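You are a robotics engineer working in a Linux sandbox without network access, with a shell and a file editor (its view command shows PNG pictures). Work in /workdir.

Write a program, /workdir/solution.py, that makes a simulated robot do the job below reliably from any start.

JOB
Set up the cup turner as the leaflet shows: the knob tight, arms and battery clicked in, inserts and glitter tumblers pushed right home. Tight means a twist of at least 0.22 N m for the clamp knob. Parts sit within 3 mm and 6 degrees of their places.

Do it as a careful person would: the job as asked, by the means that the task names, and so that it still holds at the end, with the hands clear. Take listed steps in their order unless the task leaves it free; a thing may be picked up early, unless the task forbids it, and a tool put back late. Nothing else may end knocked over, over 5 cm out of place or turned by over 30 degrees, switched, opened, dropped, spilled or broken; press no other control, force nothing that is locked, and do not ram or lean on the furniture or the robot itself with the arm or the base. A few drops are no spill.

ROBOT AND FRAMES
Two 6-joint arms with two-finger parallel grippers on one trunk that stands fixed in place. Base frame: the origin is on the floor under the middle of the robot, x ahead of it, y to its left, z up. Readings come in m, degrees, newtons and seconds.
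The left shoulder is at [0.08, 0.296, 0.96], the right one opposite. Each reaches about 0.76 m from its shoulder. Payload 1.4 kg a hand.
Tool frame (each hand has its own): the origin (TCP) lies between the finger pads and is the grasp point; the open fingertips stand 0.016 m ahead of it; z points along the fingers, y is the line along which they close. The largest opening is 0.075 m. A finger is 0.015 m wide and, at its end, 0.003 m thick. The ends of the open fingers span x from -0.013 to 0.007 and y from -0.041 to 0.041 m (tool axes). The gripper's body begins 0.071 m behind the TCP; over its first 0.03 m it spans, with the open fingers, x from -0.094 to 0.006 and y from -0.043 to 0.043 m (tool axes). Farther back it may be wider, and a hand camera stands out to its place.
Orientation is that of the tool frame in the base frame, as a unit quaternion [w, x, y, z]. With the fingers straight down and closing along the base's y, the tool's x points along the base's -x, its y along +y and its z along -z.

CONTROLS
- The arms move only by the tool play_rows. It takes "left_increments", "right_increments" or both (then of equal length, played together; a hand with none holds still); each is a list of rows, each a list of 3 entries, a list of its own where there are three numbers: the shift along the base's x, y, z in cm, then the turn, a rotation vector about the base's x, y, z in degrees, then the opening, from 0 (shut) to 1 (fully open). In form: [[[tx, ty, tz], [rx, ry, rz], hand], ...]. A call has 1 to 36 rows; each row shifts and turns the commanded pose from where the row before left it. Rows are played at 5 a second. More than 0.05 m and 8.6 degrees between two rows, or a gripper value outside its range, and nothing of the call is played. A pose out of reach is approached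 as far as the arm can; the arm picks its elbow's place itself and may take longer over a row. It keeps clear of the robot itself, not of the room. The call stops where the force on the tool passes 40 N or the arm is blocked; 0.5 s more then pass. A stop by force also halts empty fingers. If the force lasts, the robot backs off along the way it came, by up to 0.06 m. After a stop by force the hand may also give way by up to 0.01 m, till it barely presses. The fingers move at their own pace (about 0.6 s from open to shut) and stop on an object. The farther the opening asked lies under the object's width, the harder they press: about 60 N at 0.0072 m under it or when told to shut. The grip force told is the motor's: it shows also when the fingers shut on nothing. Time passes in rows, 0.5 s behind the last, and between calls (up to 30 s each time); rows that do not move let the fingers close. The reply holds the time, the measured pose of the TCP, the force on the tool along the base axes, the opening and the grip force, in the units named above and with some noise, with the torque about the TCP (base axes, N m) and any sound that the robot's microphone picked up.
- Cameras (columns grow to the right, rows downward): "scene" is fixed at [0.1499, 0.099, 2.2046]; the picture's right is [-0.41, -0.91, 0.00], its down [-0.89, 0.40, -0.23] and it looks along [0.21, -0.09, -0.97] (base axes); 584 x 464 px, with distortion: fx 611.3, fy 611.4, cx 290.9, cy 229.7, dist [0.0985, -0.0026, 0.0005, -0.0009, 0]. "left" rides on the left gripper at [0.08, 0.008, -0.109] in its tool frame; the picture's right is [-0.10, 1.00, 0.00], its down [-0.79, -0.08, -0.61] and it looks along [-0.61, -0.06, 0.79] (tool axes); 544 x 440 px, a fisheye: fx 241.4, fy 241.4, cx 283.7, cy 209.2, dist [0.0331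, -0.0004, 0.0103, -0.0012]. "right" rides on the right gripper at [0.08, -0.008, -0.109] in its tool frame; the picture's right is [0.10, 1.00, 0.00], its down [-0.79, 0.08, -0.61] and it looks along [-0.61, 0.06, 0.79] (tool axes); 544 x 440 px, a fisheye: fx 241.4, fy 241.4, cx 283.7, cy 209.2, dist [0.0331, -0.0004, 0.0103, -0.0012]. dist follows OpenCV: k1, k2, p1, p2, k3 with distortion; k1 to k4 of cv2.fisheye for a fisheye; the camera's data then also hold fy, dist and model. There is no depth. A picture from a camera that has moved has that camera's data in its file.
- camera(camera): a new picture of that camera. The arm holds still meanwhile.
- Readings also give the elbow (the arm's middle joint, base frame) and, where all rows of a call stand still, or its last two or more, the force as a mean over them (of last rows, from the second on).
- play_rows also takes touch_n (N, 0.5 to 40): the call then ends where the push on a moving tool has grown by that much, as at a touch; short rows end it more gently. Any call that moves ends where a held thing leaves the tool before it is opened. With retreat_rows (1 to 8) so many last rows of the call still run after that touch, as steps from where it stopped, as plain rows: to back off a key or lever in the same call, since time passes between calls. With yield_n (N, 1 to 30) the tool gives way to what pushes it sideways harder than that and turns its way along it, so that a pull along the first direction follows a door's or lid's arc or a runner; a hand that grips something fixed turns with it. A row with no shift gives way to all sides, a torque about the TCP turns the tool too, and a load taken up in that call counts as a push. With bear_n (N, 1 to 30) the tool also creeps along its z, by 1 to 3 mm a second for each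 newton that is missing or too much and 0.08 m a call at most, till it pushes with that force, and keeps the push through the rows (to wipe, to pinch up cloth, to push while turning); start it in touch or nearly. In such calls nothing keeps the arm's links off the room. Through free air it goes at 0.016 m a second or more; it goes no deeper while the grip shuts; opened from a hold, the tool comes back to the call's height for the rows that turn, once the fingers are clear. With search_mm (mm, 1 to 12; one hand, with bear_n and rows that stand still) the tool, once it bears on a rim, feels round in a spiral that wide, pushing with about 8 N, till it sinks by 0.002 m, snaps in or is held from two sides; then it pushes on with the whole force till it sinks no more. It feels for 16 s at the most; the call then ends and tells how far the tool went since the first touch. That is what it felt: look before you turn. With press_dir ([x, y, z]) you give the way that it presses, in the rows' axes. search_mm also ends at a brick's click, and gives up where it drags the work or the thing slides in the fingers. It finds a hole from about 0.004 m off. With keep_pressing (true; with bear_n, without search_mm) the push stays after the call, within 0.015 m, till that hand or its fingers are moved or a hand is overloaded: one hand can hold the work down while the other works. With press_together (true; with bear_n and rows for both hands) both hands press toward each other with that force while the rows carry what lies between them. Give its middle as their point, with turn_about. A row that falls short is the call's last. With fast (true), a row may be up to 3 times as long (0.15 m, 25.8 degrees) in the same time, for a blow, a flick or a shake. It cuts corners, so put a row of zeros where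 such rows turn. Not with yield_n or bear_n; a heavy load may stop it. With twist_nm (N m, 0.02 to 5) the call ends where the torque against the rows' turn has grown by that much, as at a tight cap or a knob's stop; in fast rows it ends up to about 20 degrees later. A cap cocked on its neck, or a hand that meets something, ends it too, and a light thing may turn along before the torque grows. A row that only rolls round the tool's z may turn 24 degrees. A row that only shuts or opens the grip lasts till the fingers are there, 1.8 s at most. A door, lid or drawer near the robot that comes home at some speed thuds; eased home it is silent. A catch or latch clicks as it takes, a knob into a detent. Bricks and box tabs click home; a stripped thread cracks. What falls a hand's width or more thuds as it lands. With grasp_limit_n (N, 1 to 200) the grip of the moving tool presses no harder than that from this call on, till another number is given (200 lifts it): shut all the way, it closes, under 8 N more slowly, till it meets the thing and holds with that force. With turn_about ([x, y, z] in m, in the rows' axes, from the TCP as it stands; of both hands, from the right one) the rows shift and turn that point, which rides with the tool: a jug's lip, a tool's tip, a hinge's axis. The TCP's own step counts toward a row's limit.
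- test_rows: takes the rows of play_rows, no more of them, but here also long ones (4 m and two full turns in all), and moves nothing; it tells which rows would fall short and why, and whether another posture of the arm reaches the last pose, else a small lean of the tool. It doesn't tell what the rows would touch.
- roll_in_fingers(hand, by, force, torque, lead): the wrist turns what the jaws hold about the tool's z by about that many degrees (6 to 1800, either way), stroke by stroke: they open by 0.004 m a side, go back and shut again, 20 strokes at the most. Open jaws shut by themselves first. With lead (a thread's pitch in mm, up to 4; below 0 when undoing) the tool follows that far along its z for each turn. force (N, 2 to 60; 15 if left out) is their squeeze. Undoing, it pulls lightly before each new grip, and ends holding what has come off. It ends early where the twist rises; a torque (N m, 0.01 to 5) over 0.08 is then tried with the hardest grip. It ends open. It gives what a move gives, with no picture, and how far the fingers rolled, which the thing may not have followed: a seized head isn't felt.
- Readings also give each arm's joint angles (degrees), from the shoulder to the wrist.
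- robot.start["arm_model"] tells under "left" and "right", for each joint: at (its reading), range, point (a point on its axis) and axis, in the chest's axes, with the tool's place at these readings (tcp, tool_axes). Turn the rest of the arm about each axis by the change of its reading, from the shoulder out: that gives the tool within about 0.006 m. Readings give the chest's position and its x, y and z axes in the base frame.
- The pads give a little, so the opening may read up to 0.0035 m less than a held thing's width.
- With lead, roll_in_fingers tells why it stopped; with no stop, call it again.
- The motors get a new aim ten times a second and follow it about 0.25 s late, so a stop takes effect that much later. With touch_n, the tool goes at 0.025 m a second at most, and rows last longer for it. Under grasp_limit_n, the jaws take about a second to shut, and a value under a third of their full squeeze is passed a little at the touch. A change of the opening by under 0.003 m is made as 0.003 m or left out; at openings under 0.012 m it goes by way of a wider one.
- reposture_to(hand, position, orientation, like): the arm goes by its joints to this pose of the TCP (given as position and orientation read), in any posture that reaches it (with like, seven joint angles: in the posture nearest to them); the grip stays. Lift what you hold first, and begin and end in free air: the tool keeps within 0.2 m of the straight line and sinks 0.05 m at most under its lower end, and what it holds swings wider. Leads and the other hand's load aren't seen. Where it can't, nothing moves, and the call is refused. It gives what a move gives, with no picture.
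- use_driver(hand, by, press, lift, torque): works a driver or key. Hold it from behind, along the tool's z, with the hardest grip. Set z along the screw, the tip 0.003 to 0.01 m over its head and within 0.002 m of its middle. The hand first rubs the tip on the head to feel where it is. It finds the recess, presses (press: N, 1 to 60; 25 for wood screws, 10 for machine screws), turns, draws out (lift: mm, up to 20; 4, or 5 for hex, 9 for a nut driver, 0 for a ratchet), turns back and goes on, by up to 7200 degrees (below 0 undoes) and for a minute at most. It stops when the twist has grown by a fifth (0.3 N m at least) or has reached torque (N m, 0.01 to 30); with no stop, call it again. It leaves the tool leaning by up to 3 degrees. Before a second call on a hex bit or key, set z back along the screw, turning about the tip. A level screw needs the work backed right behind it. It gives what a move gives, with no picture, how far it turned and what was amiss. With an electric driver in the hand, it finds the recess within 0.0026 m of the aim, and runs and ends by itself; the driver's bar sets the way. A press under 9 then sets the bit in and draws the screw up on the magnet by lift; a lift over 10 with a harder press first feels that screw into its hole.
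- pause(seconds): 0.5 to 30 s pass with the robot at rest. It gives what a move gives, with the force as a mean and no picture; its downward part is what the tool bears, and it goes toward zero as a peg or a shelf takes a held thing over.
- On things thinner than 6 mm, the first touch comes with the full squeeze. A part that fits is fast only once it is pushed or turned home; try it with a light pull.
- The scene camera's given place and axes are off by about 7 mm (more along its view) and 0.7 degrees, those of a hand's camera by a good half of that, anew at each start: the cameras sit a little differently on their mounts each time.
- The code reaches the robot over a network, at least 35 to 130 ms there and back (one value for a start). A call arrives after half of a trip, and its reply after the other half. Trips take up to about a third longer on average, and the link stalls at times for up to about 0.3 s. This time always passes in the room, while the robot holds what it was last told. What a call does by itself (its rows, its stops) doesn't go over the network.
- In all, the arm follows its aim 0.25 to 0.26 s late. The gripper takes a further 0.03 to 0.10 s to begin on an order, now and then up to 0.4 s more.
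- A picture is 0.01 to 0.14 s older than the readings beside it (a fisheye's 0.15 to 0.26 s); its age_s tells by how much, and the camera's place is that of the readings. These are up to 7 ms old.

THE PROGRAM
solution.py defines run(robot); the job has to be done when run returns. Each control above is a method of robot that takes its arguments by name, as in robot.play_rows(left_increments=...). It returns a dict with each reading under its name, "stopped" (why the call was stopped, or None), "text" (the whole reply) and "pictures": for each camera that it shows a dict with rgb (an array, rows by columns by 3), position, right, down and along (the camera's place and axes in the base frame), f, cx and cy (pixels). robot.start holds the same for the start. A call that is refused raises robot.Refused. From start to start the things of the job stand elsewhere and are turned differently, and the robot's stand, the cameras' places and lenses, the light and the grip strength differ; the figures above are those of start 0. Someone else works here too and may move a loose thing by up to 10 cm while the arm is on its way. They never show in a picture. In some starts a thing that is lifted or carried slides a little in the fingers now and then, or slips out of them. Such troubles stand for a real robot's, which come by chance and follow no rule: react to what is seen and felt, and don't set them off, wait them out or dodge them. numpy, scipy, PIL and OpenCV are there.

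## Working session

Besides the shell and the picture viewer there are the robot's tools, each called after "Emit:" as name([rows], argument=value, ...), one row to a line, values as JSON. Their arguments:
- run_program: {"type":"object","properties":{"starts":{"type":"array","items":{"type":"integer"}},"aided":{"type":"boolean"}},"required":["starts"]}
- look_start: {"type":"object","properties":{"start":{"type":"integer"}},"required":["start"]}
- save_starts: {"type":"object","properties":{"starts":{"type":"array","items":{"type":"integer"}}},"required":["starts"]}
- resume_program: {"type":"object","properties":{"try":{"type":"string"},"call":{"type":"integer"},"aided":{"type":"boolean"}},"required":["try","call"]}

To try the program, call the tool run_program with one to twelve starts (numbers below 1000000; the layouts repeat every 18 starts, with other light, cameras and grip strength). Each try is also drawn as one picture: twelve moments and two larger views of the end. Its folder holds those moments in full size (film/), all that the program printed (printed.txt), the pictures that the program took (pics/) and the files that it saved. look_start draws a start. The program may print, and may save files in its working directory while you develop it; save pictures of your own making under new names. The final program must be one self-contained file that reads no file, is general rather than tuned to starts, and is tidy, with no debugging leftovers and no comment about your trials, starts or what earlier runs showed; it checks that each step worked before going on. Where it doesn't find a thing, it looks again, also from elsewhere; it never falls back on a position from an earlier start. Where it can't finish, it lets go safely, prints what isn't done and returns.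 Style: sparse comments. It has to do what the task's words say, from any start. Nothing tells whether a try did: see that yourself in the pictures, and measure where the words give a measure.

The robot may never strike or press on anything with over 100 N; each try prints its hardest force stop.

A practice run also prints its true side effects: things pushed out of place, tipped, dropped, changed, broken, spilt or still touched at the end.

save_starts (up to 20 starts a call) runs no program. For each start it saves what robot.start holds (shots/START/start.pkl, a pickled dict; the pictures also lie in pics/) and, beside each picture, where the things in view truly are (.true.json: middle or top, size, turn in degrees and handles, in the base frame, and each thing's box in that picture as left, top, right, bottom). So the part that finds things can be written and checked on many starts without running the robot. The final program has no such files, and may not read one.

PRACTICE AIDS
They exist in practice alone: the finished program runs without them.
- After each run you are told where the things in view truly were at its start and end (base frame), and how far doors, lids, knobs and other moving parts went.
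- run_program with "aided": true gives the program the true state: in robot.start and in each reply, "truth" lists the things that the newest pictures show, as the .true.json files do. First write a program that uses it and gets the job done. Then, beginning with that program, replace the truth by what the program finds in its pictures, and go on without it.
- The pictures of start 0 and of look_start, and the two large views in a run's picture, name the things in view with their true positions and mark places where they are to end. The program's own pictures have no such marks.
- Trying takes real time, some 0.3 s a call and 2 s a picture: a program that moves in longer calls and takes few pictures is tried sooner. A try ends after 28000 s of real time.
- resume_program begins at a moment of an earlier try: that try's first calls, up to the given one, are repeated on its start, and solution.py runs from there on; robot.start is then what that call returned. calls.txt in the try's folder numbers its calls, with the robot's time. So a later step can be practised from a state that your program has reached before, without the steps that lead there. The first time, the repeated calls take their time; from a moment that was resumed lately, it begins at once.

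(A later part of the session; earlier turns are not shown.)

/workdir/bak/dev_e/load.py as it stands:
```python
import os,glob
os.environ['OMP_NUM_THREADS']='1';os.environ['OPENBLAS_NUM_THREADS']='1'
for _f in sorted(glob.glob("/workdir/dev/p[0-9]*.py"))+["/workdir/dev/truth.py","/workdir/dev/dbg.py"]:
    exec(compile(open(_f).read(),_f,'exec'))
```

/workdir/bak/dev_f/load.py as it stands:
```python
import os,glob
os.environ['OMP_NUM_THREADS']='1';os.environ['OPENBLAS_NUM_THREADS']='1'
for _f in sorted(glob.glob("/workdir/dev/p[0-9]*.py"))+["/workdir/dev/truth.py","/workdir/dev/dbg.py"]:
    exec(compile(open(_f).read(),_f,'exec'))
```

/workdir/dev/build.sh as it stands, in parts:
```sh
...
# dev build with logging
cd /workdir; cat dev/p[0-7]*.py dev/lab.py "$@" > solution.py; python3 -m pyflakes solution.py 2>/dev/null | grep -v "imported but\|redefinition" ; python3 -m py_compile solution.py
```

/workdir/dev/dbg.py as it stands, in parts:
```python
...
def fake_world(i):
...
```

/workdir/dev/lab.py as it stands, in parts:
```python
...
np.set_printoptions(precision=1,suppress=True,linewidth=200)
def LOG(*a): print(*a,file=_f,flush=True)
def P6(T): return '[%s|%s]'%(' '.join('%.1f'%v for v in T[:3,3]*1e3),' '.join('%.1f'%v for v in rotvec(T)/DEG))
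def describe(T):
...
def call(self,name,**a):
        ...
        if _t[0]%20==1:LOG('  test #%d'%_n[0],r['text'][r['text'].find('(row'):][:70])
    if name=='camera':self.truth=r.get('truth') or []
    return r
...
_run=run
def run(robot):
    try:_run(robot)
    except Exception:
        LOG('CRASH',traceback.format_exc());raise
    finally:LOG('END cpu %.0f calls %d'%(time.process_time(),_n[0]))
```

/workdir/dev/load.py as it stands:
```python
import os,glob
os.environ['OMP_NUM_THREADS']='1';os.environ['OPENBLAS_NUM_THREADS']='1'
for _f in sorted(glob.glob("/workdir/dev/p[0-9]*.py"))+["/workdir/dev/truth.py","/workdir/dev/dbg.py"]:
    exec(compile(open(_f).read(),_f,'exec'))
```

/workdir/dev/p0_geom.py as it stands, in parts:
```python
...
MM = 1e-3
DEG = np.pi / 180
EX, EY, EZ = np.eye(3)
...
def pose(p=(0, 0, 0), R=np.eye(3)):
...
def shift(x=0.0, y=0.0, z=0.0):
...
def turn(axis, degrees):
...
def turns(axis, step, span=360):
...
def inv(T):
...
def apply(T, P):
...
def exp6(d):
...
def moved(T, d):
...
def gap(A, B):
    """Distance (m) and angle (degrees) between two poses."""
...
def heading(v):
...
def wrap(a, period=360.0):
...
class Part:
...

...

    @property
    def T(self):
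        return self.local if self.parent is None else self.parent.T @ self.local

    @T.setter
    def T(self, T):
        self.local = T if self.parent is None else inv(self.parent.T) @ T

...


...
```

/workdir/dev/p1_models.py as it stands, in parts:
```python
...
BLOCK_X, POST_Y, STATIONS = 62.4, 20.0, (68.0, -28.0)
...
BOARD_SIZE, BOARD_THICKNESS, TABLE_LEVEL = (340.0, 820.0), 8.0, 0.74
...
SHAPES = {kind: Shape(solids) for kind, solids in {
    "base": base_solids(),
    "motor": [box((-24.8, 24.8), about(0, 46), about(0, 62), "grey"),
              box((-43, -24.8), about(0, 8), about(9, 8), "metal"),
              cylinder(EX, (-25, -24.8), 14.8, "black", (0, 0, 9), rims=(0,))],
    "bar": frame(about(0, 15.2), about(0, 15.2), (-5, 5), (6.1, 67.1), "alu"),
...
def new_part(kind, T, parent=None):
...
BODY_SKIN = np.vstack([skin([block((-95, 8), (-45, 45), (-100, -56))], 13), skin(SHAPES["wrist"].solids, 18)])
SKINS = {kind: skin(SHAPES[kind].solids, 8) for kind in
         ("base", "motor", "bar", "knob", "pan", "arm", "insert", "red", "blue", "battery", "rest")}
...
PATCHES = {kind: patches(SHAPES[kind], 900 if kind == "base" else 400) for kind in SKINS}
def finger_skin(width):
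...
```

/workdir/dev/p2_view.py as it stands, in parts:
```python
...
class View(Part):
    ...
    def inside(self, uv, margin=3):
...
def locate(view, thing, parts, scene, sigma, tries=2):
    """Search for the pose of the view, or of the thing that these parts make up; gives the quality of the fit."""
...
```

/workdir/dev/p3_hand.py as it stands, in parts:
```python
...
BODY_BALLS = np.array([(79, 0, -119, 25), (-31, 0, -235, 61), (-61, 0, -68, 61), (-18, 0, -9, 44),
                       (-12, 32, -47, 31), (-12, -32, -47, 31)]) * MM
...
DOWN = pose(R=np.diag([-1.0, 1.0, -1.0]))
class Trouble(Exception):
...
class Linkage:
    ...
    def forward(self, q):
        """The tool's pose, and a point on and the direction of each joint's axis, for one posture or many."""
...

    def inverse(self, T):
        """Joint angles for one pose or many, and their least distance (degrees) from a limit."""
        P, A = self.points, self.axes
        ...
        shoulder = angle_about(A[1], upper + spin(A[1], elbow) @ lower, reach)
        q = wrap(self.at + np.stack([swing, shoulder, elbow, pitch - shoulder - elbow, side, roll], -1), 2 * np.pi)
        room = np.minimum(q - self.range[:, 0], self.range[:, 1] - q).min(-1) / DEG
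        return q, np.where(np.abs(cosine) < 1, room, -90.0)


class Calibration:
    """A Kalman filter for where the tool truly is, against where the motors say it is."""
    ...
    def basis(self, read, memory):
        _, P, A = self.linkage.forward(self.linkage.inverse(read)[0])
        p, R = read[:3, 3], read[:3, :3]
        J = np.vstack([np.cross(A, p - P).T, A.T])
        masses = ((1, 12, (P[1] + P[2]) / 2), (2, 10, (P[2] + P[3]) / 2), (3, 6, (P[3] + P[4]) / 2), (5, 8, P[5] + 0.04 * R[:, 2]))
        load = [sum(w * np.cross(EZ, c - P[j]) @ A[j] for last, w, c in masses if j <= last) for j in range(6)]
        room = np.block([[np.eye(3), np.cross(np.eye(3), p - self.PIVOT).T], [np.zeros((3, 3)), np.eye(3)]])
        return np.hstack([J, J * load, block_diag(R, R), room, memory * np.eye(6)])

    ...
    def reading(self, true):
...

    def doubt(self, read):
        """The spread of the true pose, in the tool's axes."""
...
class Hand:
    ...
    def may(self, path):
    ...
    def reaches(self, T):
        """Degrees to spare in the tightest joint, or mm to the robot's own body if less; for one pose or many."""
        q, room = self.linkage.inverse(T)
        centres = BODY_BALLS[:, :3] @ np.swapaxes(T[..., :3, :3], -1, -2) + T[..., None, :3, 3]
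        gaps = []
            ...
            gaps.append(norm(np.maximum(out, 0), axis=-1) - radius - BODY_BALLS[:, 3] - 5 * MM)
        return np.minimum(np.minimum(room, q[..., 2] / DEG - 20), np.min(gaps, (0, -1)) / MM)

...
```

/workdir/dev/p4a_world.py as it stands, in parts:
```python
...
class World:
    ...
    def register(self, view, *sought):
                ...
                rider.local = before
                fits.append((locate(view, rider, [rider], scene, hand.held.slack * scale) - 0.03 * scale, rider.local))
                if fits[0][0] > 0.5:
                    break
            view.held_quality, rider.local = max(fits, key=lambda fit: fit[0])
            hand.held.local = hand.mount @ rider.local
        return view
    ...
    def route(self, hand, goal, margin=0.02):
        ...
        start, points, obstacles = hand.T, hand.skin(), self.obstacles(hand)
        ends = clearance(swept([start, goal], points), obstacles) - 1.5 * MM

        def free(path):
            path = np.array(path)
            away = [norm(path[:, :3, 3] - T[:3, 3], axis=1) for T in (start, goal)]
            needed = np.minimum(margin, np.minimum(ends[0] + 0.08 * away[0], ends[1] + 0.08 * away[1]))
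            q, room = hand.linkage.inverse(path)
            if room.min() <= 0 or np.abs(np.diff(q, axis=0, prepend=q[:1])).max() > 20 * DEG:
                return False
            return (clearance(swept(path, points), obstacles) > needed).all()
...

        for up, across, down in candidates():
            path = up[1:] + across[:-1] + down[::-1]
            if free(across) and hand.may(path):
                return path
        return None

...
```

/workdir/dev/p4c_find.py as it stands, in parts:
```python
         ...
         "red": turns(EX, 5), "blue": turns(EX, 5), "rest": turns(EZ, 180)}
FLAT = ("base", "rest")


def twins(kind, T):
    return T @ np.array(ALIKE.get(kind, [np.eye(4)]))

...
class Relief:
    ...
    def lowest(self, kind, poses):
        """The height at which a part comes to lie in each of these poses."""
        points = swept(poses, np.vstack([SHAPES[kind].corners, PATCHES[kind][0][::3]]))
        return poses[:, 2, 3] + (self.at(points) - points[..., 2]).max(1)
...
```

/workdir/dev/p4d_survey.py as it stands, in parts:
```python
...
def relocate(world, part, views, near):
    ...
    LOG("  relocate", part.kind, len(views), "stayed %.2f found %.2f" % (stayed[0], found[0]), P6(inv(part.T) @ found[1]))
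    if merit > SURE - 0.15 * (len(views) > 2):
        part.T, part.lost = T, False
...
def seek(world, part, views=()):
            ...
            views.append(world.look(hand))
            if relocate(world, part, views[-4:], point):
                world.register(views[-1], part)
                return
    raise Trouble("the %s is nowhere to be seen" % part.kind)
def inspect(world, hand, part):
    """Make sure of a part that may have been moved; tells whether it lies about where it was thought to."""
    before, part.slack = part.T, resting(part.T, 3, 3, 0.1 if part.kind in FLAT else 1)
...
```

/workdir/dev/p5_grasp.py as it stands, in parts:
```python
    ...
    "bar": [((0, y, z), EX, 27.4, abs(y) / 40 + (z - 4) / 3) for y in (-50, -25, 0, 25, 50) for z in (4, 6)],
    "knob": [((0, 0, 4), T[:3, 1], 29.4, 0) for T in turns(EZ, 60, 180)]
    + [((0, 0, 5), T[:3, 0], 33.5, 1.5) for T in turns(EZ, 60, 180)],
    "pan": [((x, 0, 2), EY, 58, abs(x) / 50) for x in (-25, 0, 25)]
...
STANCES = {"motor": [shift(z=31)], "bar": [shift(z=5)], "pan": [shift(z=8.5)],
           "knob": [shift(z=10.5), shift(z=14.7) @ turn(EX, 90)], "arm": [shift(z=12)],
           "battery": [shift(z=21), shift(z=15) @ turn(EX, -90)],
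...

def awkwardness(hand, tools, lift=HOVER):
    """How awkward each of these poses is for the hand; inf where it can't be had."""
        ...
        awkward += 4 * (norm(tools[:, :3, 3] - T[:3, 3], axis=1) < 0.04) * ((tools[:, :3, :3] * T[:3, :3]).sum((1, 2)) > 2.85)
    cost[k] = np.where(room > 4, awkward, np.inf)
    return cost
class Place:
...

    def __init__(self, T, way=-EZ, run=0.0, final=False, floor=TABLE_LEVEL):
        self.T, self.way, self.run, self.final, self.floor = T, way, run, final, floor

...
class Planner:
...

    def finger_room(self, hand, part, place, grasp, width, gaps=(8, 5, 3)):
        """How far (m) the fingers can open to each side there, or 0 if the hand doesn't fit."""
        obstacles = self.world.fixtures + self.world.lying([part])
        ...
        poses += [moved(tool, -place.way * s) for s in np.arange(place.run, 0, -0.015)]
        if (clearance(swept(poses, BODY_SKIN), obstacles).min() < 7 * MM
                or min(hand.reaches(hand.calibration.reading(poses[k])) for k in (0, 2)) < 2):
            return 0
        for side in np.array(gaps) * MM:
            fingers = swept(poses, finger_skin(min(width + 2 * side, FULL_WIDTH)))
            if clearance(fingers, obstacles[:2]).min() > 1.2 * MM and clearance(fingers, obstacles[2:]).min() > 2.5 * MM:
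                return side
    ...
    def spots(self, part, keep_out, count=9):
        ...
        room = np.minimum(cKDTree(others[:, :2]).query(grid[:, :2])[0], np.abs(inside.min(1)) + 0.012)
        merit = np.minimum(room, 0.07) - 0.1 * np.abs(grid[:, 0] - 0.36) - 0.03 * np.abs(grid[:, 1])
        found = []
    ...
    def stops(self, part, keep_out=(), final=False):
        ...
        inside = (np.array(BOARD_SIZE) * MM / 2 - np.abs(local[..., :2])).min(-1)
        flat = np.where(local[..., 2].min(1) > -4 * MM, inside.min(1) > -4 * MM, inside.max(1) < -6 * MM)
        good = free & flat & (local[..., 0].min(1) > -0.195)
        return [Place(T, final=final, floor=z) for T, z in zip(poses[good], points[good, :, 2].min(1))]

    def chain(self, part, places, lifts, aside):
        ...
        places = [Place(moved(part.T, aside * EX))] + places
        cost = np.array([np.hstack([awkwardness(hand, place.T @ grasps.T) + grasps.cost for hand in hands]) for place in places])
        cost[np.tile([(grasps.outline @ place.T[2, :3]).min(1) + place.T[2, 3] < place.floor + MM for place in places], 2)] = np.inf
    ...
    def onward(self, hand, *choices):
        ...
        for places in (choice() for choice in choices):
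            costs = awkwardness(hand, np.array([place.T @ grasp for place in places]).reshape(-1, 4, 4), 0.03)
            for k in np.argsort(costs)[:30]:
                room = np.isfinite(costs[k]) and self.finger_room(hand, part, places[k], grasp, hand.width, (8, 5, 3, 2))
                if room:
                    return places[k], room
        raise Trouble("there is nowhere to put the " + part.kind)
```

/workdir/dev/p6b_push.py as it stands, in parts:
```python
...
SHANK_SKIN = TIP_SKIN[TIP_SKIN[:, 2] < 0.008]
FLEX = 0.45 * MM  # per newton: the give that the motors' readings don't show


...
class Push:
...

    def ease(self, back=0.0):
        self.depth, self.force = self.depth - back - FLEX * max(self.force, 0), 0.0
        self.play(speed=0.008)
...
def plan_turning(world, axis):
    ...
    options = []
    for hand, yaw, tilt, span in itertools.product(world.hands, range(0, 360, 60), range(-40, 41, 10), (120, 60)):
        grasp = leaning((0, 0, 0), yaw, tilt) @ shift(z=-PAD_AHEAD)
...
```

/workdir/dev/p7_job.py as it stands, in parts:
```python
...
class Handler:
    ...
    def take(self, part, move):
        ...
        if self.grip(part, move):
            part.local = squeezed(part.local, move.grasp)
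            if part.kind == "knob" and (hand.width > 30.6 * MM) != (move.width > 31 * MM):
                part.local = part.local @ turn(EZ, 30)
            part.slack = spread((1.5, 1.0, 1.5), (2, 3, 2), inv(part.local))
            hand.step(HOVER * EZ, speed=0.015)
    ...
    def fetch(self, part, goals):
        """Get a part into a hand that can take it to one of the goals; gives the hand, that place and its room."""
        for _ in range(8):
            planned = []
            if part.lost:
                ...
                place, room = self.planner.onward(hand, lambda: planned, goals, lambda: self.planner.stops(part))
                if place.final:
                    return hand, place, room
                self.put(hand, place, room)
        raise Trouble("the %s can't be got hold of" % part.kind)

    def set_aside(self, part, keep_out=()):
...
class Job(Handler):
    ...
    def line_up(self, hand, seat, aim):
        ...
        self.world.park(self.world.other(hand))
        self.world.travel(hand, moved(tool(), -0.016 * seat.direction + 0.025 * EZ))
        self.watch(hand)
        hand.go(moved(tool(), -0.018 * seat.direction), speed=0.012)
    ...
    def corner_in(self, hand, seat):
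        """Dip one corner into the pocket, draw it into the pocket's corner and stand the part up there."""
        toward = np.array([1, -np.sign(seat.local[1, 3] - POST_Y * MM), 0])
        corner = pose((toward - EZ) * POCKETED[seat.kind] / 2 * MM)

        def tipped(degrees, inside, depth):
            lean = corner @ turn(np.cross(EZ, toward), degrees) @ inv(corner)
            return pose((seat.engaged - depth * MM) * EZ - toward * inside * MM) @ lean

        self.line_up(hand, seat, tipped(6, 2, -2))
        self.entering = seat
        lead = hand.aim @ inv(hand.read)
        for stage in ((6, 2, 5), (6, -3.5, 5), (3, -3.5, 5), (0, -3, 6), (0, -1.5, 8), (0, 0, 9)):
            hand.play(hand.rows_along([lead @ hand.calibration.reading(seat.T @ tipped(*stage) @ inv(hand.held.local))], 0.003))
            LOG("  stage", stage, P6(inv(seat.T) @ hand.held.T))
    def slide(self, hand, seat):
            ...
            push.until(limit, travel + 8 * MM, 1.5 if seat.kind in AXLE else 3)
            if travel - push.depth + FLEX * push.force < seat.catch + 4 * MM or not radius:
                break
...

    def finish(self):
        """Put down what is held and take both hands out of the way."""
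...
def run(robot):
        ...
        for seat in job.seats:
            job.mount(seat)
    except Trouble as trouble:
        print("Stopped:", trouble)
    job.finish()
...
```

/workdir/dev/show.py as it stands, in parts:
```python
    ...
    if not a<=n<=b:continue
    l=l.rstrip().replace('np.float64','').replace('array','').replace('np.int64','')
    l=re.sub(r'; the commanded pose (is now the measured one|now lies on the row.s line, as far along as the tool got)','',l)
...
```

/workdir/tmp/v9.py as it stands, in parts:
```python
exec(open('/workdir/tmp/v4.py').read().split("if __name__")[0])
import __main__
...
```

```bash
cd /workdir && rm -f runs/028_start189/v[1-9]*.jpg && python3 - <<'EOF'
import re
def sub(f,a,b,n=1):
    s=open(f).read()
    assert s.count(a)>=1,(f,a)
    assert n!=1 or s.count(a)==1,(f,a,s.count(a))
    open(f,'w').write(s.replace(a,b))
# 1 calibration-aware reach
f='dev/p3_hand.py'
sub(f,'''    def inverse(self, T):
        """Joint angles for one pose or many, and their least distance (degrees) from a limit."""''','''    def loads(self, q):
        """The torque of the arm's weight on each joint."""
        T, P, A = self.forward(q)
        masses = [(k, weight, (P[..., k, :] + P[..., k + 1, :]) / 2) for k, weight in ((1, 12), (2, 10), (3, 6))]
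        masses.append((5, 8, P[..., 5, :] + 0.04 * T[..., :3, 2]))
        return sum(weight * (np.cross(EZ, centre[..., None, :] - P) * A).sum(-1) * (np.arange(6) <= last)
                   for last, weight, centre in masses)

    def inverse(self, T):
        """Joint angles for one pose or many."""''')
sub(f,'''        q = wrap(self.at + np.stack([swing, shoulder, elbow, pitch - shoulder - elbow, side, roll], -1), 2 * np.pi)
        room = np.minimum(q - self.range[:, 0], self.range[:, 1] - q).min(-1) / DEG
        return q, np.where(np.abs(cosine) < 1, room, -90.0)
''','''        return wrap(self.at + np.stack([swing, shoulder, elbow, pitch - shoulder - elbow, side, roll], -1), 2 * np.pi)
''')
sub(f,'''        _, P, A = self.linkage.forward(self.linkage.inverse(read)[0])
        p, R = read[:3, 3], read[:3, :3]
        J = np.vstack([np.cross(A, p - P).T, A.T])
        masses = ((1, 12, (P[1] + P[2]) / 2), (2, 10, (P[2] + P[3]) / 2), (3, 6, (P[3] + P[4]) / 2), (5, 8, P[5] + 0.04 * R[:, 2]))
        load = [sum(w * np.cross(EZ, c - P[j]) @ A[j] for last, w, c in masses if j <= last) for j in range(6)]
''','''        q, p, R = self.linkage.inverse(read), read[:3, 3], read[:3, :3]
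        _, P, A = self.linkage.forward(q)
        J = np.vstack([np.cross(A, p - P).T, A.T])
''')
sub(f,"np.hstack([J, J * load, block_diag","np.hstack([J, J * self.linkage.loads(q), block_diag")
sub(f,'''    def doubt(self, read):''','''    def joints(self, true):
        """About what the joints read when the tool is at one true pose or many."""
        room = pose(self.PIVOT) @ exp6(self.state[self.ROOM]) @ pose(-self.PIVOT)
        q = self.linkage.inverse(inv(room) @ true @ inv(exp6(self.state[12:18])))
        return q - self.state[:6] - self.state[6:12] * self.linkage.loads(q)

    def doubt(self, read):''')
sub(f,'''        q, room = self.linkage.inverse(T)
        centres = BODY_BALLS''','''        q = self.calibration.joints(T)
        room = np.minimum(q - self.linkage.range[:, 0], self.linkage.range[:, 1] - q).min(-1) / DEG
        T = self.linkage.forward(q)[0]
        centres = BODY_BALLS''')
import glob
for g in glob.glob('dev/p*.py'):
    s=open(g).read()
    s2=re.sub(r'(linkage\.inverse\((?:[^()]|\((?:[^()]|\([^()]*\))*\))*\))\[0\]',r'\1',s)
    if s2!=s:open(g,'w').write(s2)
f='dev/p4a_world.py'
sub(f,'''        ends = clearance(swept([start, goal], points), obstacles) - 1.5 * MM
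''','''        ends = clearance(swept([start, goal], points), obstacles) - 1.5 * MM
        if hand.reaches(goal) < -5 or not hand.may([goal]) and hand.reaches(goal) < 2:
            return None
''')
sub(f,'''            q, room = hand.linkage.inverse(path)
            if room.min() <= 0 or np.abs(np.diff(q, axis=0, prepend=q[:1])).max() > 20 * DEG:
                return False''','''            q = hand.linkage.inverse(path)
            if hand.reaches(path).min() < least or np.abs(np.diff(q, axis=0, prepend=q[:1])).max() > 20 * DEG:
                return False''')
sub(f,'''        if hand.reaches(goal) < -5 or not hand.may([goal]) and hand.reaches(goal) < 2:
            return None
''','''        least = min(0, *hand.reaches(np.array([start, goal]))) - 3
''')
sub(f,'''        for up, across, down in candidates():
            path = up[1:] + across[:-1] + down[::-1]
            if free(across) and hand.may(path):
                return path
        return None''','''        paths = (up[1:] + across[:-1] + down[::-1] for up, across, down in candidates() if free(across))
        return next(filter(hand.may, itertools.islice(paths, 15)), None) if hand.reaches(goal) > -8 else None''')
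sub(f,'''                fits.append((locate(view, rider, [rider], scene, hand.held.slack * scale) - 0.03 * scale, rider.local))
                if fits[0][0] > 0.5:
                    break
            view.held_quality, rider.local = max(fits, key=lambda fit: fit[0])
            hand.held.local = hand.mount @ rider.local''','''                fits.append((locate(view, rider, [rider], scene, hand.held.slack * scale), rider.local))
                if fits[0][0] > 0.53:
                    break
            view.held_quality, rider.local = fits[-1] if fits[-1][0] > max(fits[0][0] + 0.09, 0.4) else fits[0]
            hand.held.local = hand.mount @ rider.local''')
# 2 onward
f='dev/p5_grasp.py'
sub(f,'''    "knob": [((0, 0, 4), T[:3, 1], 29.4, 0) for T in turns(EZ, 60, 180)]
    + [((0, 0, 5), T[:3, 0], 33.5, 1.5) for T in turns(EZ, 60, 180)],''','''    "knob": [((0, 0, 4), T[:3, 0], 29.4, 0) for T in turns(EZ, 60, 180)]
    + [((0, 0, 5), T[:3, 1], 33.5, 4) for T in turns(EZ, 60, 180)],''')
sub(f,'shift(z=14.7) @ turn(EX, 90)','shift(z=14.7) @ turn(EY, 90)')
sub(f,'def awkwardness(hand, tools, lift=HOVER):','def awkwardness(hand, tools, lift=HOVER, least=5):')
sub(f,'np.where(room > 4, awkward, np.inf)','np.where(room > least, awkward, np.inf)')
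sub(f,'''    def __init__(self, T, way=-EZ, run=0.0, final=False, floor=TABLE_LEVEL):
        self.T, self.way, self.run, self.final, self.floor = T, way, run, final, floor''','''    def __init__(self, T, way=-EZ, run=0.0, final=False, floor=TABLE_LEVEL, cost=0.0):
        self.T, self.way, self.run, self.final, self.floor, self.cost = T, way, run, final, floor, cost''')
sub(f,'''gaps=(8, 5, 3)):
        """How far (m) the fingers can open to each side there, or 0 if the hand doesn't fit."""''','''gaps=(8, 5, 3), spare=2.5 * MM):
        """How far (m) the fingers can open to each side there, or 0 if the hand doesn't fit."""''')
sub(f,'''        if (clearance(swept(poses, BODY_SKIN), obstacles).min() < 7 * MM
                or min(hand.reaches(hand.calibration.reading(poses[k])) for k in (0, 2)) < 2):
            return 0''','''        if clearance(swept(poses, BODY_SKIN), obstacles).min() < spare + 4.5 * MM or hand.reaches(poses[-1]) < -3:
            return 0''')
sub(f,'''            if clearance(fingers, obstacles[:2]).min() > 1.2 * MM and clearance(fingers, obstacles[2:]).min() > 2.5 * MM:''','''            if min(clearance(fingers, obstacles[:2]).min() + 1.3 * MM, clearance(fingers, obstacles[2:]).min()) > spare:''')
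sub(f,'''        merit = np.minimum(room, 0.07) - 0.1''','''        merit = np.minimum(room, 0.07) - 0.02 * (inside.min(1) < 0) - 0.1''')
sub(f,'''        flat = np.where(local[..., 2].min(1) > -4 * MM, inside.min(1) > -4 * MM, inside.max(1) < -6 * MM)
        good = free & flat & (local[..., 0].min(1) > -0.195)
        return [Place(T, final=final, floor=z) for T, z in zip(poses[good], points[good, :, 2].min(1))]''','''        off = local[..., 2].min(1) < -4 * MM
        good = free & np.where(off, inside.max(1) < -6 * MM, inside.min(1) > -4 * MM) & (local[..., 0].min(1) > -0.195)
        return [Place(poses[k], final=final, floor=points[k, :, 2].min(), cost=0.4 * off[k]) for k in np.nonzero(good)[0]]''')
sub(f,'''        cost = np.array([np.hstack([awkwardness(hand, place.T @ grasps.T) + grasps.cost for hand in hands]) for place in places])''','''        cost = np.array([np.hstack([awkwardness(hand, place.T @ grasps.T) + grasps.cost + place.cost for hand in hands])
                         for place in places])''')
sub(f,'''            costs = awkwardness(hand, np.array([place.T @ grasp for place in places]).reshape(-1, 4, 4), 0.03)
            for k in np.argsort(costs)[:30]:
                room = np.isfinite(costs[k]) and self.finger_room(hand, part, places[k], grasp, hand.width, (8, 5, 3, 2))
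                if room:
                    return places[k], room''','''            tools = np.array([place.T @ grasp for place in places]).reshape(-1, 4, 4)
            costs = awkwardness(hand, tools, 0.02, 0) + [place.cost for place in places]
            for spare, k in itertools.product((2 * MM, -0.5 * MM), np.argsort(costs)[:min(30, np.isfinite(costs).sum())]):
                room = self.finger_room(hand, part, places[k], grasp, hand.width, (8, 5, 3, 2), spare)
                if room:
                    return places[k], room''')
# 3 relocate
f='dev/p4d_survey.py'
sub(f,'''    if merit > SURE - 0.15 * (len(views) > 2):''','''    if merit > (0.5 if T is stayed[1] and not part.lost else SURE - 0.075 * (len(views) - 1)):''')
sub(f,'''            if relocate(world, part, views[-4:], point):
                world.register(views[-1], part)
                return''','''            if relocate(world, part, views[-4:], point):
                world.register(views[-1], part)
                return''')
sub(f,'''    """Make sure of a part that may have been moved; tells whether it lies about where it was thought to."""''','''    """Make sure of a part that may have been moved; tells whether this hand sees it about where it was thought to be."""''')
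f='dev/p4c_find.py'
sub(f,'''FLAT = ("base", "rest")
''','''FLAT = ("base", "rest")
FOOTING = {kind: np.vstack([SHAPES[kind].corners, PATCHES[kind][0][::3]]) for kind in SKINS}
FOOTING["knob"] = np.vstack([SHAPES["knob"].solids[0].corners]
                            + [apply(T, np.array([(0, 17, -0.5), (0, 17, 10.2)]) * MM) for T in turns(EZ, 60)])
''')
sub(f,"swept(poses, np.vstack([SHAPES[kind].corners, PATCHES[kind][0][::3]]))","swept(poses, FOOTING[kind])")
# 5 flex
f='dev/p6b_push.py'
sub(f,"FLEX = 0.45 * MM  # per newton: the give that the motors' readings don't show\n","FLEX = 0.2  # the give that the motors' readings don't show, against the give that they do\n")
sub(f,'''    def ease(self, back=0.0):
        self.depth, self.force = self.depth - back - FLEX * max(self.force, 0), 0.0''','''    @property
    def gained(self):
        return self.depth - FLEX * self.give * max(self.force, 0)

    def ease(self, back=0.0):
        self.depth, self.force = self.gained - back, 0.0''')
sub(f,"itertools.product(world.hands, range(0, 360, 60), range(-40","itertools.product(world.hands, range(30, 360, 60), range(-40")
f='dev/p7_job.py'
sub(f,"travel - push.depth + FLEX * push.force <","travel - push.gained <")
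sub(f,'''            if part.kind == "knob" and (hand.width > 30.6 * MM) != (move.width > 31 * MM):
                part.local = part.local @ turn(EZ, 30)
''','')
sub(f,'''        toward = np.array([1, -np.sign(seat.local[1, 3] - POST_Y * MM), 0])
        corner = pose((toward - EZ) * POCKETED[seat.kind] / 2 * MM)

        def tipped(degrees, inside, depth):
            lean = corner @ turn(np.cross(EZ, toward), degrees) @ inv(corner)
            return pose((seat.engaged - depth * MM) * EZ - toward * inside * MM) @ lean

        self.line_up(hand, seat, tipped(6, 2, -2))
        self.entering = seat
        lead = hand.aim @ inv(hand.read)
        for stage in ((6, 2, 5), (6, -3.5, 5), (3, -3.5, 5), (0, -3, 6), (0, -1.5, 8), (0, 0, 9)):
            hand.play(hand.rows_along([lead @ hand.calibration.reading(seat.T @ tipped(*stage) @ inv(hand.held.local))], 0.003))''','''        def tipped(toward, degrees, inside, depth):
            corner = pose((toward - EZ) * POCKETED[seat.kind] / 2 * MM)
            lean = corner @ turn(np.cross(EZ, toward), degrees) @ inv(corner)
            return pose((seat.engaged - depth * MM) * EZ - toward * inside * MM) @ lean

        def tool(*stage):
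            return seat.T @ tipped(*stage) @ inv(hand.held.local)

        def handiness(toward):
            tools = np.array([tool(toward, 6, 0, depth) for depth in (5, -10, -30)])
            room = clearance(swept(tools, np.vstack([finger_skin(hand.width), BODY_SKIN])), self.world.lying()).min()
            return min(hand.reaches(tools).min(), 30) + 6 * min(room / MM, 5)

        corner = max((np.array([x, y, 0]) for x in (1, -1) for y in (1, -1)), key=handiness)
        LOG("CORNER", corner, "%.0f" % handiness(corner))
        self.line_up(hand, seat, tipped(corner, 6, 2, -2))
        self.entering = seat
        lead = hand.aim @ inv(hand.read)
        for stage in ((6, 2, 5), (6, -6, 5), (3, -6, 5), (0, -5, 6), (0, -2.5, 8), (0, 0, 9)):
            hand.play(hand.rows_along([lead @ hand.calibration.reading(tool(corner, *stage))], 0.003))''')
sub(f,'''        self.world.travel(hand, moved(tool(), -0.016 * seat.direction + 0.025 * EZ))
        self.watch(hand)''','''        before = np.array([moved(tool(), -0.016 * seat.direction + up * EZ) for up in (0.025, 0.012, 0)])
        self.world.travel(hand, before[np.minimum(hand.reaches(before), 4).argmax()])
        self.watch(hand)''')
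sub(f,'''                if place.final:
                    return hand, place, room
                self.put(hand, place, room)''','''                if place.final:
                    return hand, place, room
                if not planned:
                    hand.shunned += [place.T @ inv(part.local) for place in goals()[:24]]
                self.put(hand, place, room)''')
sub(f,"        for _ in range(8):\n            planned","        for _ in range(7):\n            planned")
sub(f,'''    def finish(self):''','''    def check(self):
        """Look once more at the parts that the later steps could have nudged."""
        for seat in self.seats[-3:]:
            hand = peek(self.world, seat.part.T[:3, 3], hidden=[seat.part])
            if hand:
                self.examine(seat, hand)
            self.mount(seat)

    def finish(self):''')
sub(f,'''            job.mount(seat)
''','''            job.mount(seat)
        job.check()
''')
EOF
grep -n "linkage.inverse" dev/p*.py | cut -c1-170; grep -n "inverse" dev/truth.py dev/dbg.py
```

```text
dev/p3_hand.py:101:        q, p, R = self.linkage.inverse(read), read[:3, 3], read[:3, :3]
dev/p3_hand.py:124:        q = self.linkage.inverse(inv(room) @ true @ inv(exp6(self.state[12:18])))
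dev/p3_hand.py:263:        q = self.linkage.inverse(aim)
dev/p3_hand.py:316:        P = self.linkage.forward(self.linkage.inverse(T))[1]
dev/p4a_world.py:136:            q = hand.linkage.inverse(path)
dev/p4a_world.py:162:                    pairs.append((up, down, hand.linkage.inverse(np.array([up[-1], down[-1]]))))
dev/p6b_push.py:136:        if np.abs(np.diff(hand.linkage.inverse(tools), axis=0)).max() < 20 * DEG:
dev/p6c_base.py:53:            jumps = np.abs(np.diff(hand.linkage.inverse(path @ grasp), axis=0, prepend=np.nan)).max(1) > 20 * DEG
```

```bash
cd /workdir && python3 - <<'EOF'
s=open('dev/lab.py').read()
s=s.replace("def LOG(*a): print(*a,file=_f,flush=True)\n","""class Skip(Exception):pass
class Abort(Exception):pass
_tr=[0];CAP=2600
def LOG(*a):
    print(*a,file=_f,flush=True)
    if a[0]=='TROUBLE':
        _tr[0]+=1
        if _tr[0]>=4:raise Skip()
_mount=Job.mount
def mount(self,seat):
    _tr[0]=0
    if seat.on and not self.home(seat.on):return
    try:_mount(self,seat)
    except Skip:
        LOG('SKIP',seat.name);_tr[0]=-99
        try:self.recover(seat,3)
        except Trouble as t:LOG('SKIP2',t)
    LOG('TIME',seat.name,self.world.link.last['t'])
    if seat.kind in('motor','bar') and not self.home(seat):raise Trouble('dev stop')
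Job.mount=mount
_check=Job.check
Job.check=lambda self:_check(self) if all(self.home(s) for s in self.seats) else None
""")
s=s.replace("    if name=='camera':self.truth","    if r.get('t',0)>CAP and name=='play_rows':raise Abort()\n    if name=='camera':self.truth")
s=s.replace("    try:_run(robot)\n","    try:_run(robot)\n    except Abort:LOG('ABORT')\n")
open('dev/lab.py','w').write(s)
EOF
cat > tmp/t1.py <<'EOF'
exec(open('/workdir/dev/load.py').read())
w=fake_world(0);h=w.hands[0]
for x in (0.3,0.45,0.5,0.52,0.54,0.55,0.56,0.6,0.9):
    T=pose((x,0.3,0.85))@DOWN;print(x,h.reaches(T).round(1),(h.calibration.joints(T)/DEG).round(1),(h.linkage.inverse(h.calibration.reading(T))/DEG).round(1))
h.calibration.state[:24]=np.random.default_rng(1).normal(size=24)*Calibration.SPREAD
for x in (0.3,0.45,0.5):
    T=pose((x,0.2,0.85))@DOWN;print(x,h.reaches(T).round(1),(h.calibration.joints(T)/DEG).round(1),(h.linkage.inverse(h.calibration.reading(T))/DEG).round(1))
EOF
python3 tmp/t1.py; cat tmp/v4.py | head -40
```

```text
0.3 42.6 [  0.   10.3 123.8  45.4  90.    0. ] [  0.   10.3 123.8  45.4  90.    0. ]
0.45 27.9 [-0.  40.6 78.9 60.1 90.   0. ] [-0.  40.6 78.9 60.1 90.   0. ]
0.5 17.6 [-0.  53.8 55.3 70.4 90.   0. ] [-0.  53.8 55.3 70.4 90.   0. ]
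0.52 10.9 [-0.  61.4 41.  77.1 90.  -0. ] [-0.  61.4 41.  77.1 90.  -0. ]
0.54 -6.7 [-0.  75.5 13.3 90.7 90.  -0. ] [-0.  75.3 13.8 90.5 90.  -0. ]
0.55 -6.7 [-0.  75.8 13.3 90.5 90.  -0. ] [-0.  75.5 13.8 90.2 90.  -0. ]
0.56 -6.7 [-0.  76.  13.3 90.2 90.  -0. ] [-0.  75.8 13.8 90.  90.  -0. ]
0.6 -6.7 [-0.  77.  13.3 89.2 90.  -0. ] [-0.  76.7 13.8 89.  90.  -0. ]
0.9 -6.7 [-0.  81.4 13.3 84.8 90.  -0. ] [-0.  81.1 13.8 84.7 90.  -0. ]
0.3 39.0 [ 17.4  15.5 117.1  49.   89.   15.2] [ 17.4  15.5 117.1  49.   89.   15.1]
0.45 21.4 [12.2 45.9 69.  66.6 89.   9.9] [12.2 45.8 69.  66.7 89.   9.9]
0.5 7.1 [11.1 62.4 38.1 80.9 89.   8.9] [11.1 62.4 38.2 80.9 89.   8.9]
exec(open('/workdir/dev/load.py').read())
np.set_printoptions(precision=2,suppress=True,linewidth=200)
def cal(k):
    w,views,th=recorded(k);f=f'tmp/cal{k}.pkl'
    if os.path.exists(f):
        B,hs=pickle.load(open(f,'rb'));w.set_board(B)
        for h,(m,c) in zip(w.hands,hs):h.mount=m;h.calibration.__dict__.update(c)
        for v in views:w.register(v)
    else:
        calibrate(w,views);pickle.dump((w.board.T,[(h.mount,{a:b for a,b in h.calibration.__dict__.items() if a!='linkage'}) for h in w.hands]),open(f,'wb'))
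    return w,views,th
def report(w,th,p,m):
    tl=truth_list(th);B=[T for kk,T in tl if kk=='board'][0]
    U=B@inv(w.board.T)@p.T;cand=[(T,t) for t in th for kk,T in truth_list([t]) if kk==p.kind];G,t=min(cand,key=lambda G:gap(G[0],U)[0]);d,a=gap(likest(p.kind,U,G),G)
    if p.kind in('pan','bar','knob'):
        a=abs(np.degrees(np.arccos(np.clip(abs(U[2,2]) if p.kind=='bar' else U[2,2],-1,1)))-t['tilt'])+(abs(wrap(heading(U[:3,0])-heading(G[:3,0]),180)) if p.kind!='knob' else 0)
    if p.kind=='battery':a=abs(np.degrees(np.arccos(U[2,2]))-t['tilt'])+90*(U[2,1]>-.8)
    return '%s %.2f'%(p.kind[:3],m)+(' !%.0f/%.0f'%(d*1e3,a) if d>.003 or a>4 else '')
if __name__=='__main__':
  for k in map(int,sys.argv[1:]):
    w,views,th=cal(k);t0=time.time()
    for batch in ('base','red blue insert insert rest rest','red blue insert insert pan pan motor motor battery bar arm arm knob'):
        w.parts=[p for p in w.parts if p.kind in FLAT];F=Finder(w,views)
        for kind in batch.split():
            m,T=F.find(kind,before=STANCES[kind][1] if kind=='battery' else np.eye(4));p=new_part(kind,T);p.m=m;p.slack=resting(T,1.5,1.5,0.15 if kind in FLAT else 1);w.parts.append(p);F.add(p)
        for v in views:w.register(v)
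    out=[report(w,th,p,p.m) for p in w.parts];out=[o for o,p in zip(out,w.parts) if '!' in o or p.m<1]
    print(k,'q%.2f'%np.mean([v.quality for v in views]),'|'.join(out),'%.0fs'%(time.time()-t0),flush=True)
    cv2.imwrite(f'tmp/s{k}.png',np.hstack([draw(views[j],w.parts,w.scenery(views[j].hand),2) for j in(1,6)]))
```

```bash
cd /workdir && python3 - <<'EOF'
f='dev/p3_hand.py';s=open(f).read()
s=s.replace("""        return np.minimum(np.minimum(room, q[..., 2] / DEG - 20), np.min(gaps, (0, -1)) / MM)""","""        bend = q[..., 2] / DEG - 20
        return np.minimum(np.minimum(room, np.where(bend > -2, bend, -90)), np.min(gaps, (0, -1)) / MM)""")
open(f,'w').write(s)
EOF
(timeout 560 python3 tmp/dry.py 0 3 5 9 15 > tmp/dry.out 2>&1 &) ; cat > tmp/v5.py <<'EOF'
exec(open('/workdir/tmp/v4.py').read().split("if __name__")[0])
old=np.vstack([SHAPES['knob'].corners, PATCHES['knob'][0][::3]]);new=FOOTING['knob']
for k in (108,111,113,114,116,115):
    w,views,th=cal(k)
    tl=truth_list(th);B=[T for kk,T in tl if kk=='board'][0]
    w.parts=[]
    F=Finder(w,views);m,T=F.find('base',None,np.eye(4));p=new_part('base',T);w.parts.append(p);F.add(p)
    G=w.board.T@inv(B)@[T for kk,T in tl if kk=='knob'][0]
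    out=[]
    for foot in (old,new):
        FOOTING['knob']=foot
        m,T=F.find('knob',G[:3,3],np.eye(4));out.append('%.2f d%.1f up%s'%(m,gap(T,G)[0]*1e3,T[2,:3].round(2)))
    print(k,out,flush=True)
EOF
timeout 500 python3 tmp/v5.py; sleep 100; cat tmp/dry.out
```

```text
108 ['0.95 d1.6 up[ 1.   -0.06 -0.01]', '1.19 d1.6 up[ 1.   -0.   -0.04]']
111 ['0.66 d1.9 up[ 0.84 -0.49  0.23]', '0.90 d1.9 up[1.   0.06 0.02]']
113 ['0.62 d1.2 up[ 1.  0. -0.]', '0.78 d0.6 up[ 0.99 -0.    0.12]']
114 ['0.48 d1.2 up[0.85 0.49 0.2 ]', '0.67 d1.3 up[ 1. -0.  0.]']
116 ['1.04 d0.5 up[0.8 0.  0.6]', '1.05 d1.0 up[0.87 0.   0.49]']
115 ['1.13 d1.7 up[-0.03  0.01  1.  ]', '1.10 d1.7 up[-0.03  0.01  1.  ]']
0 [0.43 0.09] u0.3 clear bar 6.0 [ -45. -360.    5.]; drag l t30/y2 13/13 (-80,-10,-0)
     mot l t30 1|mot rr t40 2|BAR FAIL|KNOB FAIL T(l t10/y29 120)|pan l t19 0|pan r t30 3|arm l t30 0 P(r t52/y31 t0/y90 0)|arm r t30 0 P(r t52/y60 t14/y-90 -2)|ins l t19 0 P(r t52/y31 t0/y90 0)|ins r t19 0 P(r t52/y60 t14/y-75 -2)|red r t24 1 P(r t52/y75 t0/y90 0)|blu l t19 0 P(r t52/y75 t14/y-75 -2)|bat rr t50 3 P(l t19/y-29) 52s
3 [0.42 0.05] u0.5 clear bar 6.3 [-85. 480.  -3.]; drag l t40/y-1 15/15 (-90,30,-0)
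     mot l t30 1|mot r t40 1|bar l t20 1|kno l t50 5 T(l t19/y29 120)|pan l t19 0|pan r t19 0|arm l t15 2 P(r t52/y72 t14/y-90 -2)|arm r t30 0 P(r t52/y72 t14/y-90 -2)|ins l t19 0 P(r t52/y72 t14/y-75 -2)|ins r t19 0 P(r t52/y72 t14/y-75 -2)|red r t24 0 P(r t52/y72 t14/y-75 -2)|blu l t19 0 P(r t52/y72 t14/y-75 -2)|bat rr t50 2 P(r t0/y-75) 31s
5 [0.42 0.03] u0.7 
     mot l t19 0|mot r t30 1|bar l t30 1|KNOB FAIL T(l t19/y-30 60)|pan l t19 0|pan r t19 0|arm l t30 0 P(r t52/y73 t14/y-90 -2)|arm r t30 0 P(l t52/y-73 t14/y90 2)|ins l t10 0 P(r t52/y73 t14/y-75 -2)|ins r t17 1 P(l t38/y0 t29/y90 4)|red r t19 0 P(r t52/y73 t14/y-75 -2)|blu l t19 0 P(l t52/y-73 t14/y90 2)|bat r t50 2 P(r t0/y-75) 49s
```

```bash
cd /workdir && sleep 45; tail -4 tmp/dry.out; cat > tmp/t2.py <<'EOF'
exec(open('/workdir/dev/load.py').read())
np.set_printoptions(precision=1,suppress=True,linewidth=200)
def LOG(*a):print(*a)
def P6(T):return ''
for i in (0,5):
    w=fake_world(i);pl=Planner(w)
    for kind in ('knob',):
        p=[p for p in w.parts if p.kind==kind][0];print(i,kind,p.T[:3,3]*1e3,p.T[:3,:3].round(2).tolist())
        G=pl.grasps[kind]
        for h in w.hands:
            c=awkwardness(h,p.T@G.T)+G.cost;ok=np.nonzero(np.isfinite(c))[0]
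            r=np.array([pl.finger_room(h,p,Place(p.T),G.T[k],G.width[k]) for k in ok])
            print(h.side,len(ok),(r>0).sum(),[(describe(p.T@G.T[k]),G.width[k].round(3),c[k].round(1),int(np.degrees(np.arccos(-G.T[k][2,2])))) for k in ok[r>0]][:14])
EOF
python3 tmp/t2.py | sed 's/np.float64//g'; grep -n "knob" dev/truth.py
```

```text
9 [0.42 0.04] u0.0 clear motor 5.4 [ 115. -200.   31.]; drag l t30/y-1 29/29 (50,-10,-0); drag l t30/y-1 5/5 (20,0,-0)
     mot l t19 0|mot r t30 1|bar l t20 1|kno l t20 1 T(l t19/y-30 120)|pan l t19 0|pan r t19 0|arm l t30 0 P(r t52/y72 t14/y-90 -2)|arm l t30 0 P(r t52/y72 t14/y-90 -2)|ins l t10 0 P(r t52/y72 t14/y-75 -2)|ins r t17 1 P(r t52/y72 t14/y-75 -2)|red r t24 0 P(r t52/y72 t14/y-75 -2)|blu l t19 0 P(r t52/y72 t14/y-75 -2)|bat rr t50 2 P(r t0/y-75) 30s
15 [0.43 0.04] u0.5 
     mot l t19 0|mot r t30 1|bar l t20 1|kno l t20 0 T(l t19/y-90 120)|pan l t19 0|pan r t19 0|arm l t30 0 P(r t52/y59 t14/y-90 -2)|arm r t30 0 P(r t52/y31 t29/y-75 -4)|ins l t10 0 P(r t52/y59 t14/y-75 -2)|ins r t19 0 P(r t52/y31 t29/y-59 -3)|red r t24 0 P(r t52/y74 t14/y-60 -1)|blu l t19 0 P(r t52/y31 t29/y-59 -3)|bat rr t50 2 P(r t0/y-75) 27s
0 knob [315.  -12.9 754.6] [[0.01, 0.04, -1.0], [0.5, 0.87, 0.04], [0.87, -0.5, -0.01]]
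left 17 4 [('t10/y-2', (0.029), (0.4), 80), ('t0/y-2', (0.029), (0.4), 90), ('t9/y-2', (0.029), (0.4), 100), ('t19/y-2', (0.029), (0.5), 110)]
right 18 4 [('t10/y-2', (0.029), (0.4), 80), ('t0/y-2', (0.029), (0.4), 90), ('t9/y-2', (0.029), (0.3), 100), ('t19/y-2', (0.029), (0.4), 110)]
5 knob [211.  -76.4 755.1] [[0.08, 0.13, -0.99], [0.49, 0.86, 0.15], [0.87, -0.5, 0.01]]
left 9 3 [('t0/y-8', (0.029), (1.8), 90), ('t10/y-8', (0.029), (0.5), 100), ('t20/y-8', (0.029), (0.4), 110)]
right 12 2 [('t10/y-8', (0.029), (0.6), 100), ('t20/y-8', (0.029), (0.3), 110)]
16:        elif n=='clamp knob':out.append(('knob',pose(c)@Y@turn(EY,t['tilt'])))
```

```bash
cd /workdir && grep -n "knob" dev/dbg.py; sed -n '/def fake_world/,/return w/p' dev/dbg.py | cut -c1-220
```

```text
36:            if p.kind in('knob','bar'):p.T=B@inv(Bf)@[T for k,T in ps if k==p.kind][0]
def fake_world(i):
    w=World(FakeRobot(i));tl=truth_list(start_truth(i));B=[T for k,T in tl if k=='board']
    if B:B=B[0]
    else:
        a=[T for k,T in tl if k=='arm'];B=pose(np.mean([T[:3,3] for T in a],0)*(1,1,0)+(0,0,.748),a[0][:3,:3])@shift(73)
    w.set_board(B)
    w.parts=[new_part(k,T) for k,T in tl if k not in('board','rest')]+[new_part('rest',B@shift(-18,y)) for y in(278,-278)]
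    if os.path.exists(f'/workdir/tmp/found{i}.pkl') and i in(0,3,5,6,8):
        Bf,ps=pickle.load(open(f'/workdir/tmp/found{i}.pkl','rb'))
        for p in w.parts:
            if p.kind in('knob','bar'):p.T=B@inv(Bf)@[T for k,T in ps if k==p.kind][0]
    w.base=[p for p in w.parts if p.kind=='base'][0]
    for h in w.hands:
        sign=np.sign(h.linkage.points[0][1]);y=np.clip(B[1,3]+sign*0.46,-0.42,0.48);h.T=pose((0.26,y,1.0))@turn(EY,-10)@DOWN
    return w
```

```bash
cd /workdir && python3 - <<'EOF'
f='dev/dbg.py';s=open(f).read()
s=s.replace("""[T for k,T in ps if k==p.kind][0]
""","""[T for k,T in ps if k==p.kind][0]
            if p.kind=='knob':p.T=p.T@turn(EZ,heading(p.T[2,:2]))
""")
open(f,'w').write(s)
EOF
cat > tmp/t2.py <<'EOF'
exec(open('/workdir/dev/load.py').read())
np.set_printoptions(precision=1,suppress=True,linewidth=200)
def LOG(*a):print(*a)
def P6(T):return ''
pl=None
for i in (0,3,5,6,8):
    w=fake_world(i);pl=pl or Planner(w);pl.world=w
    w.base.T=pose((0.43,0.05,0.748),w.board.T[:3,:3]) if i in(0,3,6) else w.base.T
    S=seats(w.base)
    for kind in ('bar','knob'):
        p=[p for p in w.parts if p.kind==kind][0];print(i,kind,p.T[:3,3]*1e3,p.T[:3,2].round(2).tolist())
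        seat=[s for s in S if s.kind==kind][0]
        try:pl.next_move(p,seat.places())
        except Trouble as e:print(e)
        p.parent=w.base;p.local=seat.local
EOF
python3 tmp/t2.py | sed 's/np.float64//g'
```

```text
0 bar [346.4 128.7 752.1] [0.0, -0.0, 1.0]
there is no way to take the bar
0 knob [315.  -12.9 754.6] [-1.0, 0.04, -0.01]
PLAN knob 19.9 [('right', 't10/y15', '', (0.008), 0), ('left', 't50/y-43', '', (0.008), 0)]
3 bar [383.2  63.7 752.4] [0.01, -0.0, 1.0]
there is no way to take the bar
3 knob [ 323.6 -131.   754.1] [-0.92, 0.16, 0.36]
PLAN knob 10.4 [('left', 't50/y-136', '', (0.008), 0)]
5 bar [278.7  72.5 752.6] [-0.01, -0.0, 1.0]
PLAN bar 6.3 [('left', 't30/y-90', '', (0.008), 0)]
5 knob [211.  -76.4 755.1] [-0.99, 0.15, 0.01]
PLAN knob 20.1 [('left', 't19/y-105', '', (0.008), 0), ('left', 't50/y75', '', (0.008), 0)]
6 bar [292.5 246.7 750.2] [-0.28, 0.01, 0.96]
PLAN bar 6.2 [('left', 't19/y88', '', (0.005), 0)]
6 knob [263.  -52.1 754.2] [-1.0, -0.03, 0.01]
PLAN knob 19.8 [('right', 't19/y-45', '', (0.008), 0), ('left', 't50/y-137', '', (0.008), 0)]
8 bar [281.8 112.2 752.8] [-0.12, 0.0, 0.99]
PLAN bar 6.7 [('left', 't10/y89', '', (0.008), 0)]
8 knob [219.7 -63.7 753.7] [-0.84, -0.09, 0.54]
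PLAN knob 19.7 [('right', 't10/y59', '', (0.008), 0), ('right', 't50/y44', '', (0.008), 0)]
```

```bash
cd /workdir && python3 - <<'EOF'
def sub(f,a,b):
    s=open(f).read();assert s.count(a)==1,(f,a);open(f,'w').write(s.replace(a,b))
sub('dev/p5_grasp.py','33.5, 4) for','33.5, 1.5) for')
sub('dev/p7_job.py','''            part.local = squeezed(part.local, move.grasp)
''','''            part.local = squeezed(part.local, move.grasp)
            if part.kind == "knob" and hand.width < 30 * MM < move.width:
                part.local = part.local @ turn(EZ, 30)
''')
EOF
cat > tmp/t3.py <<'EOF'
s=open('/workdir/tmp/dry.py').read().split("    for seat in seats")[0]
exec(s)
np.set_printoptions(precision=1,suppress=True,linewidth=200)
S=seats(w.base)
for seat,p in zip(S,[p for p in w.parts if p.kind=='motor']):p.parent=w.base;p.local=seat.local
p=[p for p in w.parts if p.kind=='bar'][0];G=pl.grasps['bar'];print(p.T[:3,3]*1e3,heading(p.T[:3,0]))
for place in [Place(p.T)]+S[2].places():
  for h in w.hands:
    c=awkwardness(h,place.T@G.T)+G.cost;ok=np.nonzero(np.isfinite(c))[0]
    r=np.array([pl.finger_room(h,p,place,G.T[k],G.width[k]) for k in ok])
    print(h.side,len(ok),(r>0).sum(),[(describe(place.T@G.T[k]),c[k].round(1)) for k in ok[r>0]][:8])
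print(len(pl.stops(p)),pl.chain(p,S[2].places()+pl.stops(p),4,0)[0])
EOF
python3 tmp/t3.py 0 | sed 's/np.float64//g'
```

```text
0 [0.43 0.09] u0.3 clear bar 6.0 [ -45. -360.    5.]; drag l t30/y2 13/13 (-80,-10,-0)
[ 478.6 -256.4  753. ] -90.00000000000001
left 0 0 []
right 76 51 [('t19/y0', (0.8)), ('t10/y0', (0.8)), ('t0/y0', (1.1)), ('t9/y0', (1.0)), ('t20/y0', (1.6)), ('t59/y0', (2.5)), ('t50/y0', (1.8)), ('t40/y0', (1.4))]
left 116 65 [('t30/y-88', (1.3)), ('t20/y-88', (1.4)), ('t9/y92', (2.6)), ('t20/y92', (2.0)), ('t30/y92', (1.9)), ('t20/y-88', (0.7)), ('t10/y-88', (1.1)), ('t9/y92', (1.4))]
right 20 7 [('t59/y92', (2.2)), ('t59/y92', (1.9)), ('t59/y92', (1.2)), ('t50/y92', (0.9)), ('t59/y92', (1.5)), ('t50/y92', (1.2)), ('t59/y92', (1.8))]
left 116 65 [('t0/y91', (1.4)), ('t0/y-88', (1.6)), ('t10/y92', (1.8)), ('t0/y91', (1.8)), ('t10/y92', (1.5)), ('t19/y91', (1.3)), ('t29/y92', (1.4)), ('t40/y91', (1.5))]
right 20 7 [('t60/y91', (1.8)), ('t60/y91', (1.2)), ('t50/y92', (0.9)), ('t60/y91', (1.5)), ('t50/y92', (1.2)), ('t60/y91', (1.9)), ('t60/y91', (2.2))]
71 inf
```

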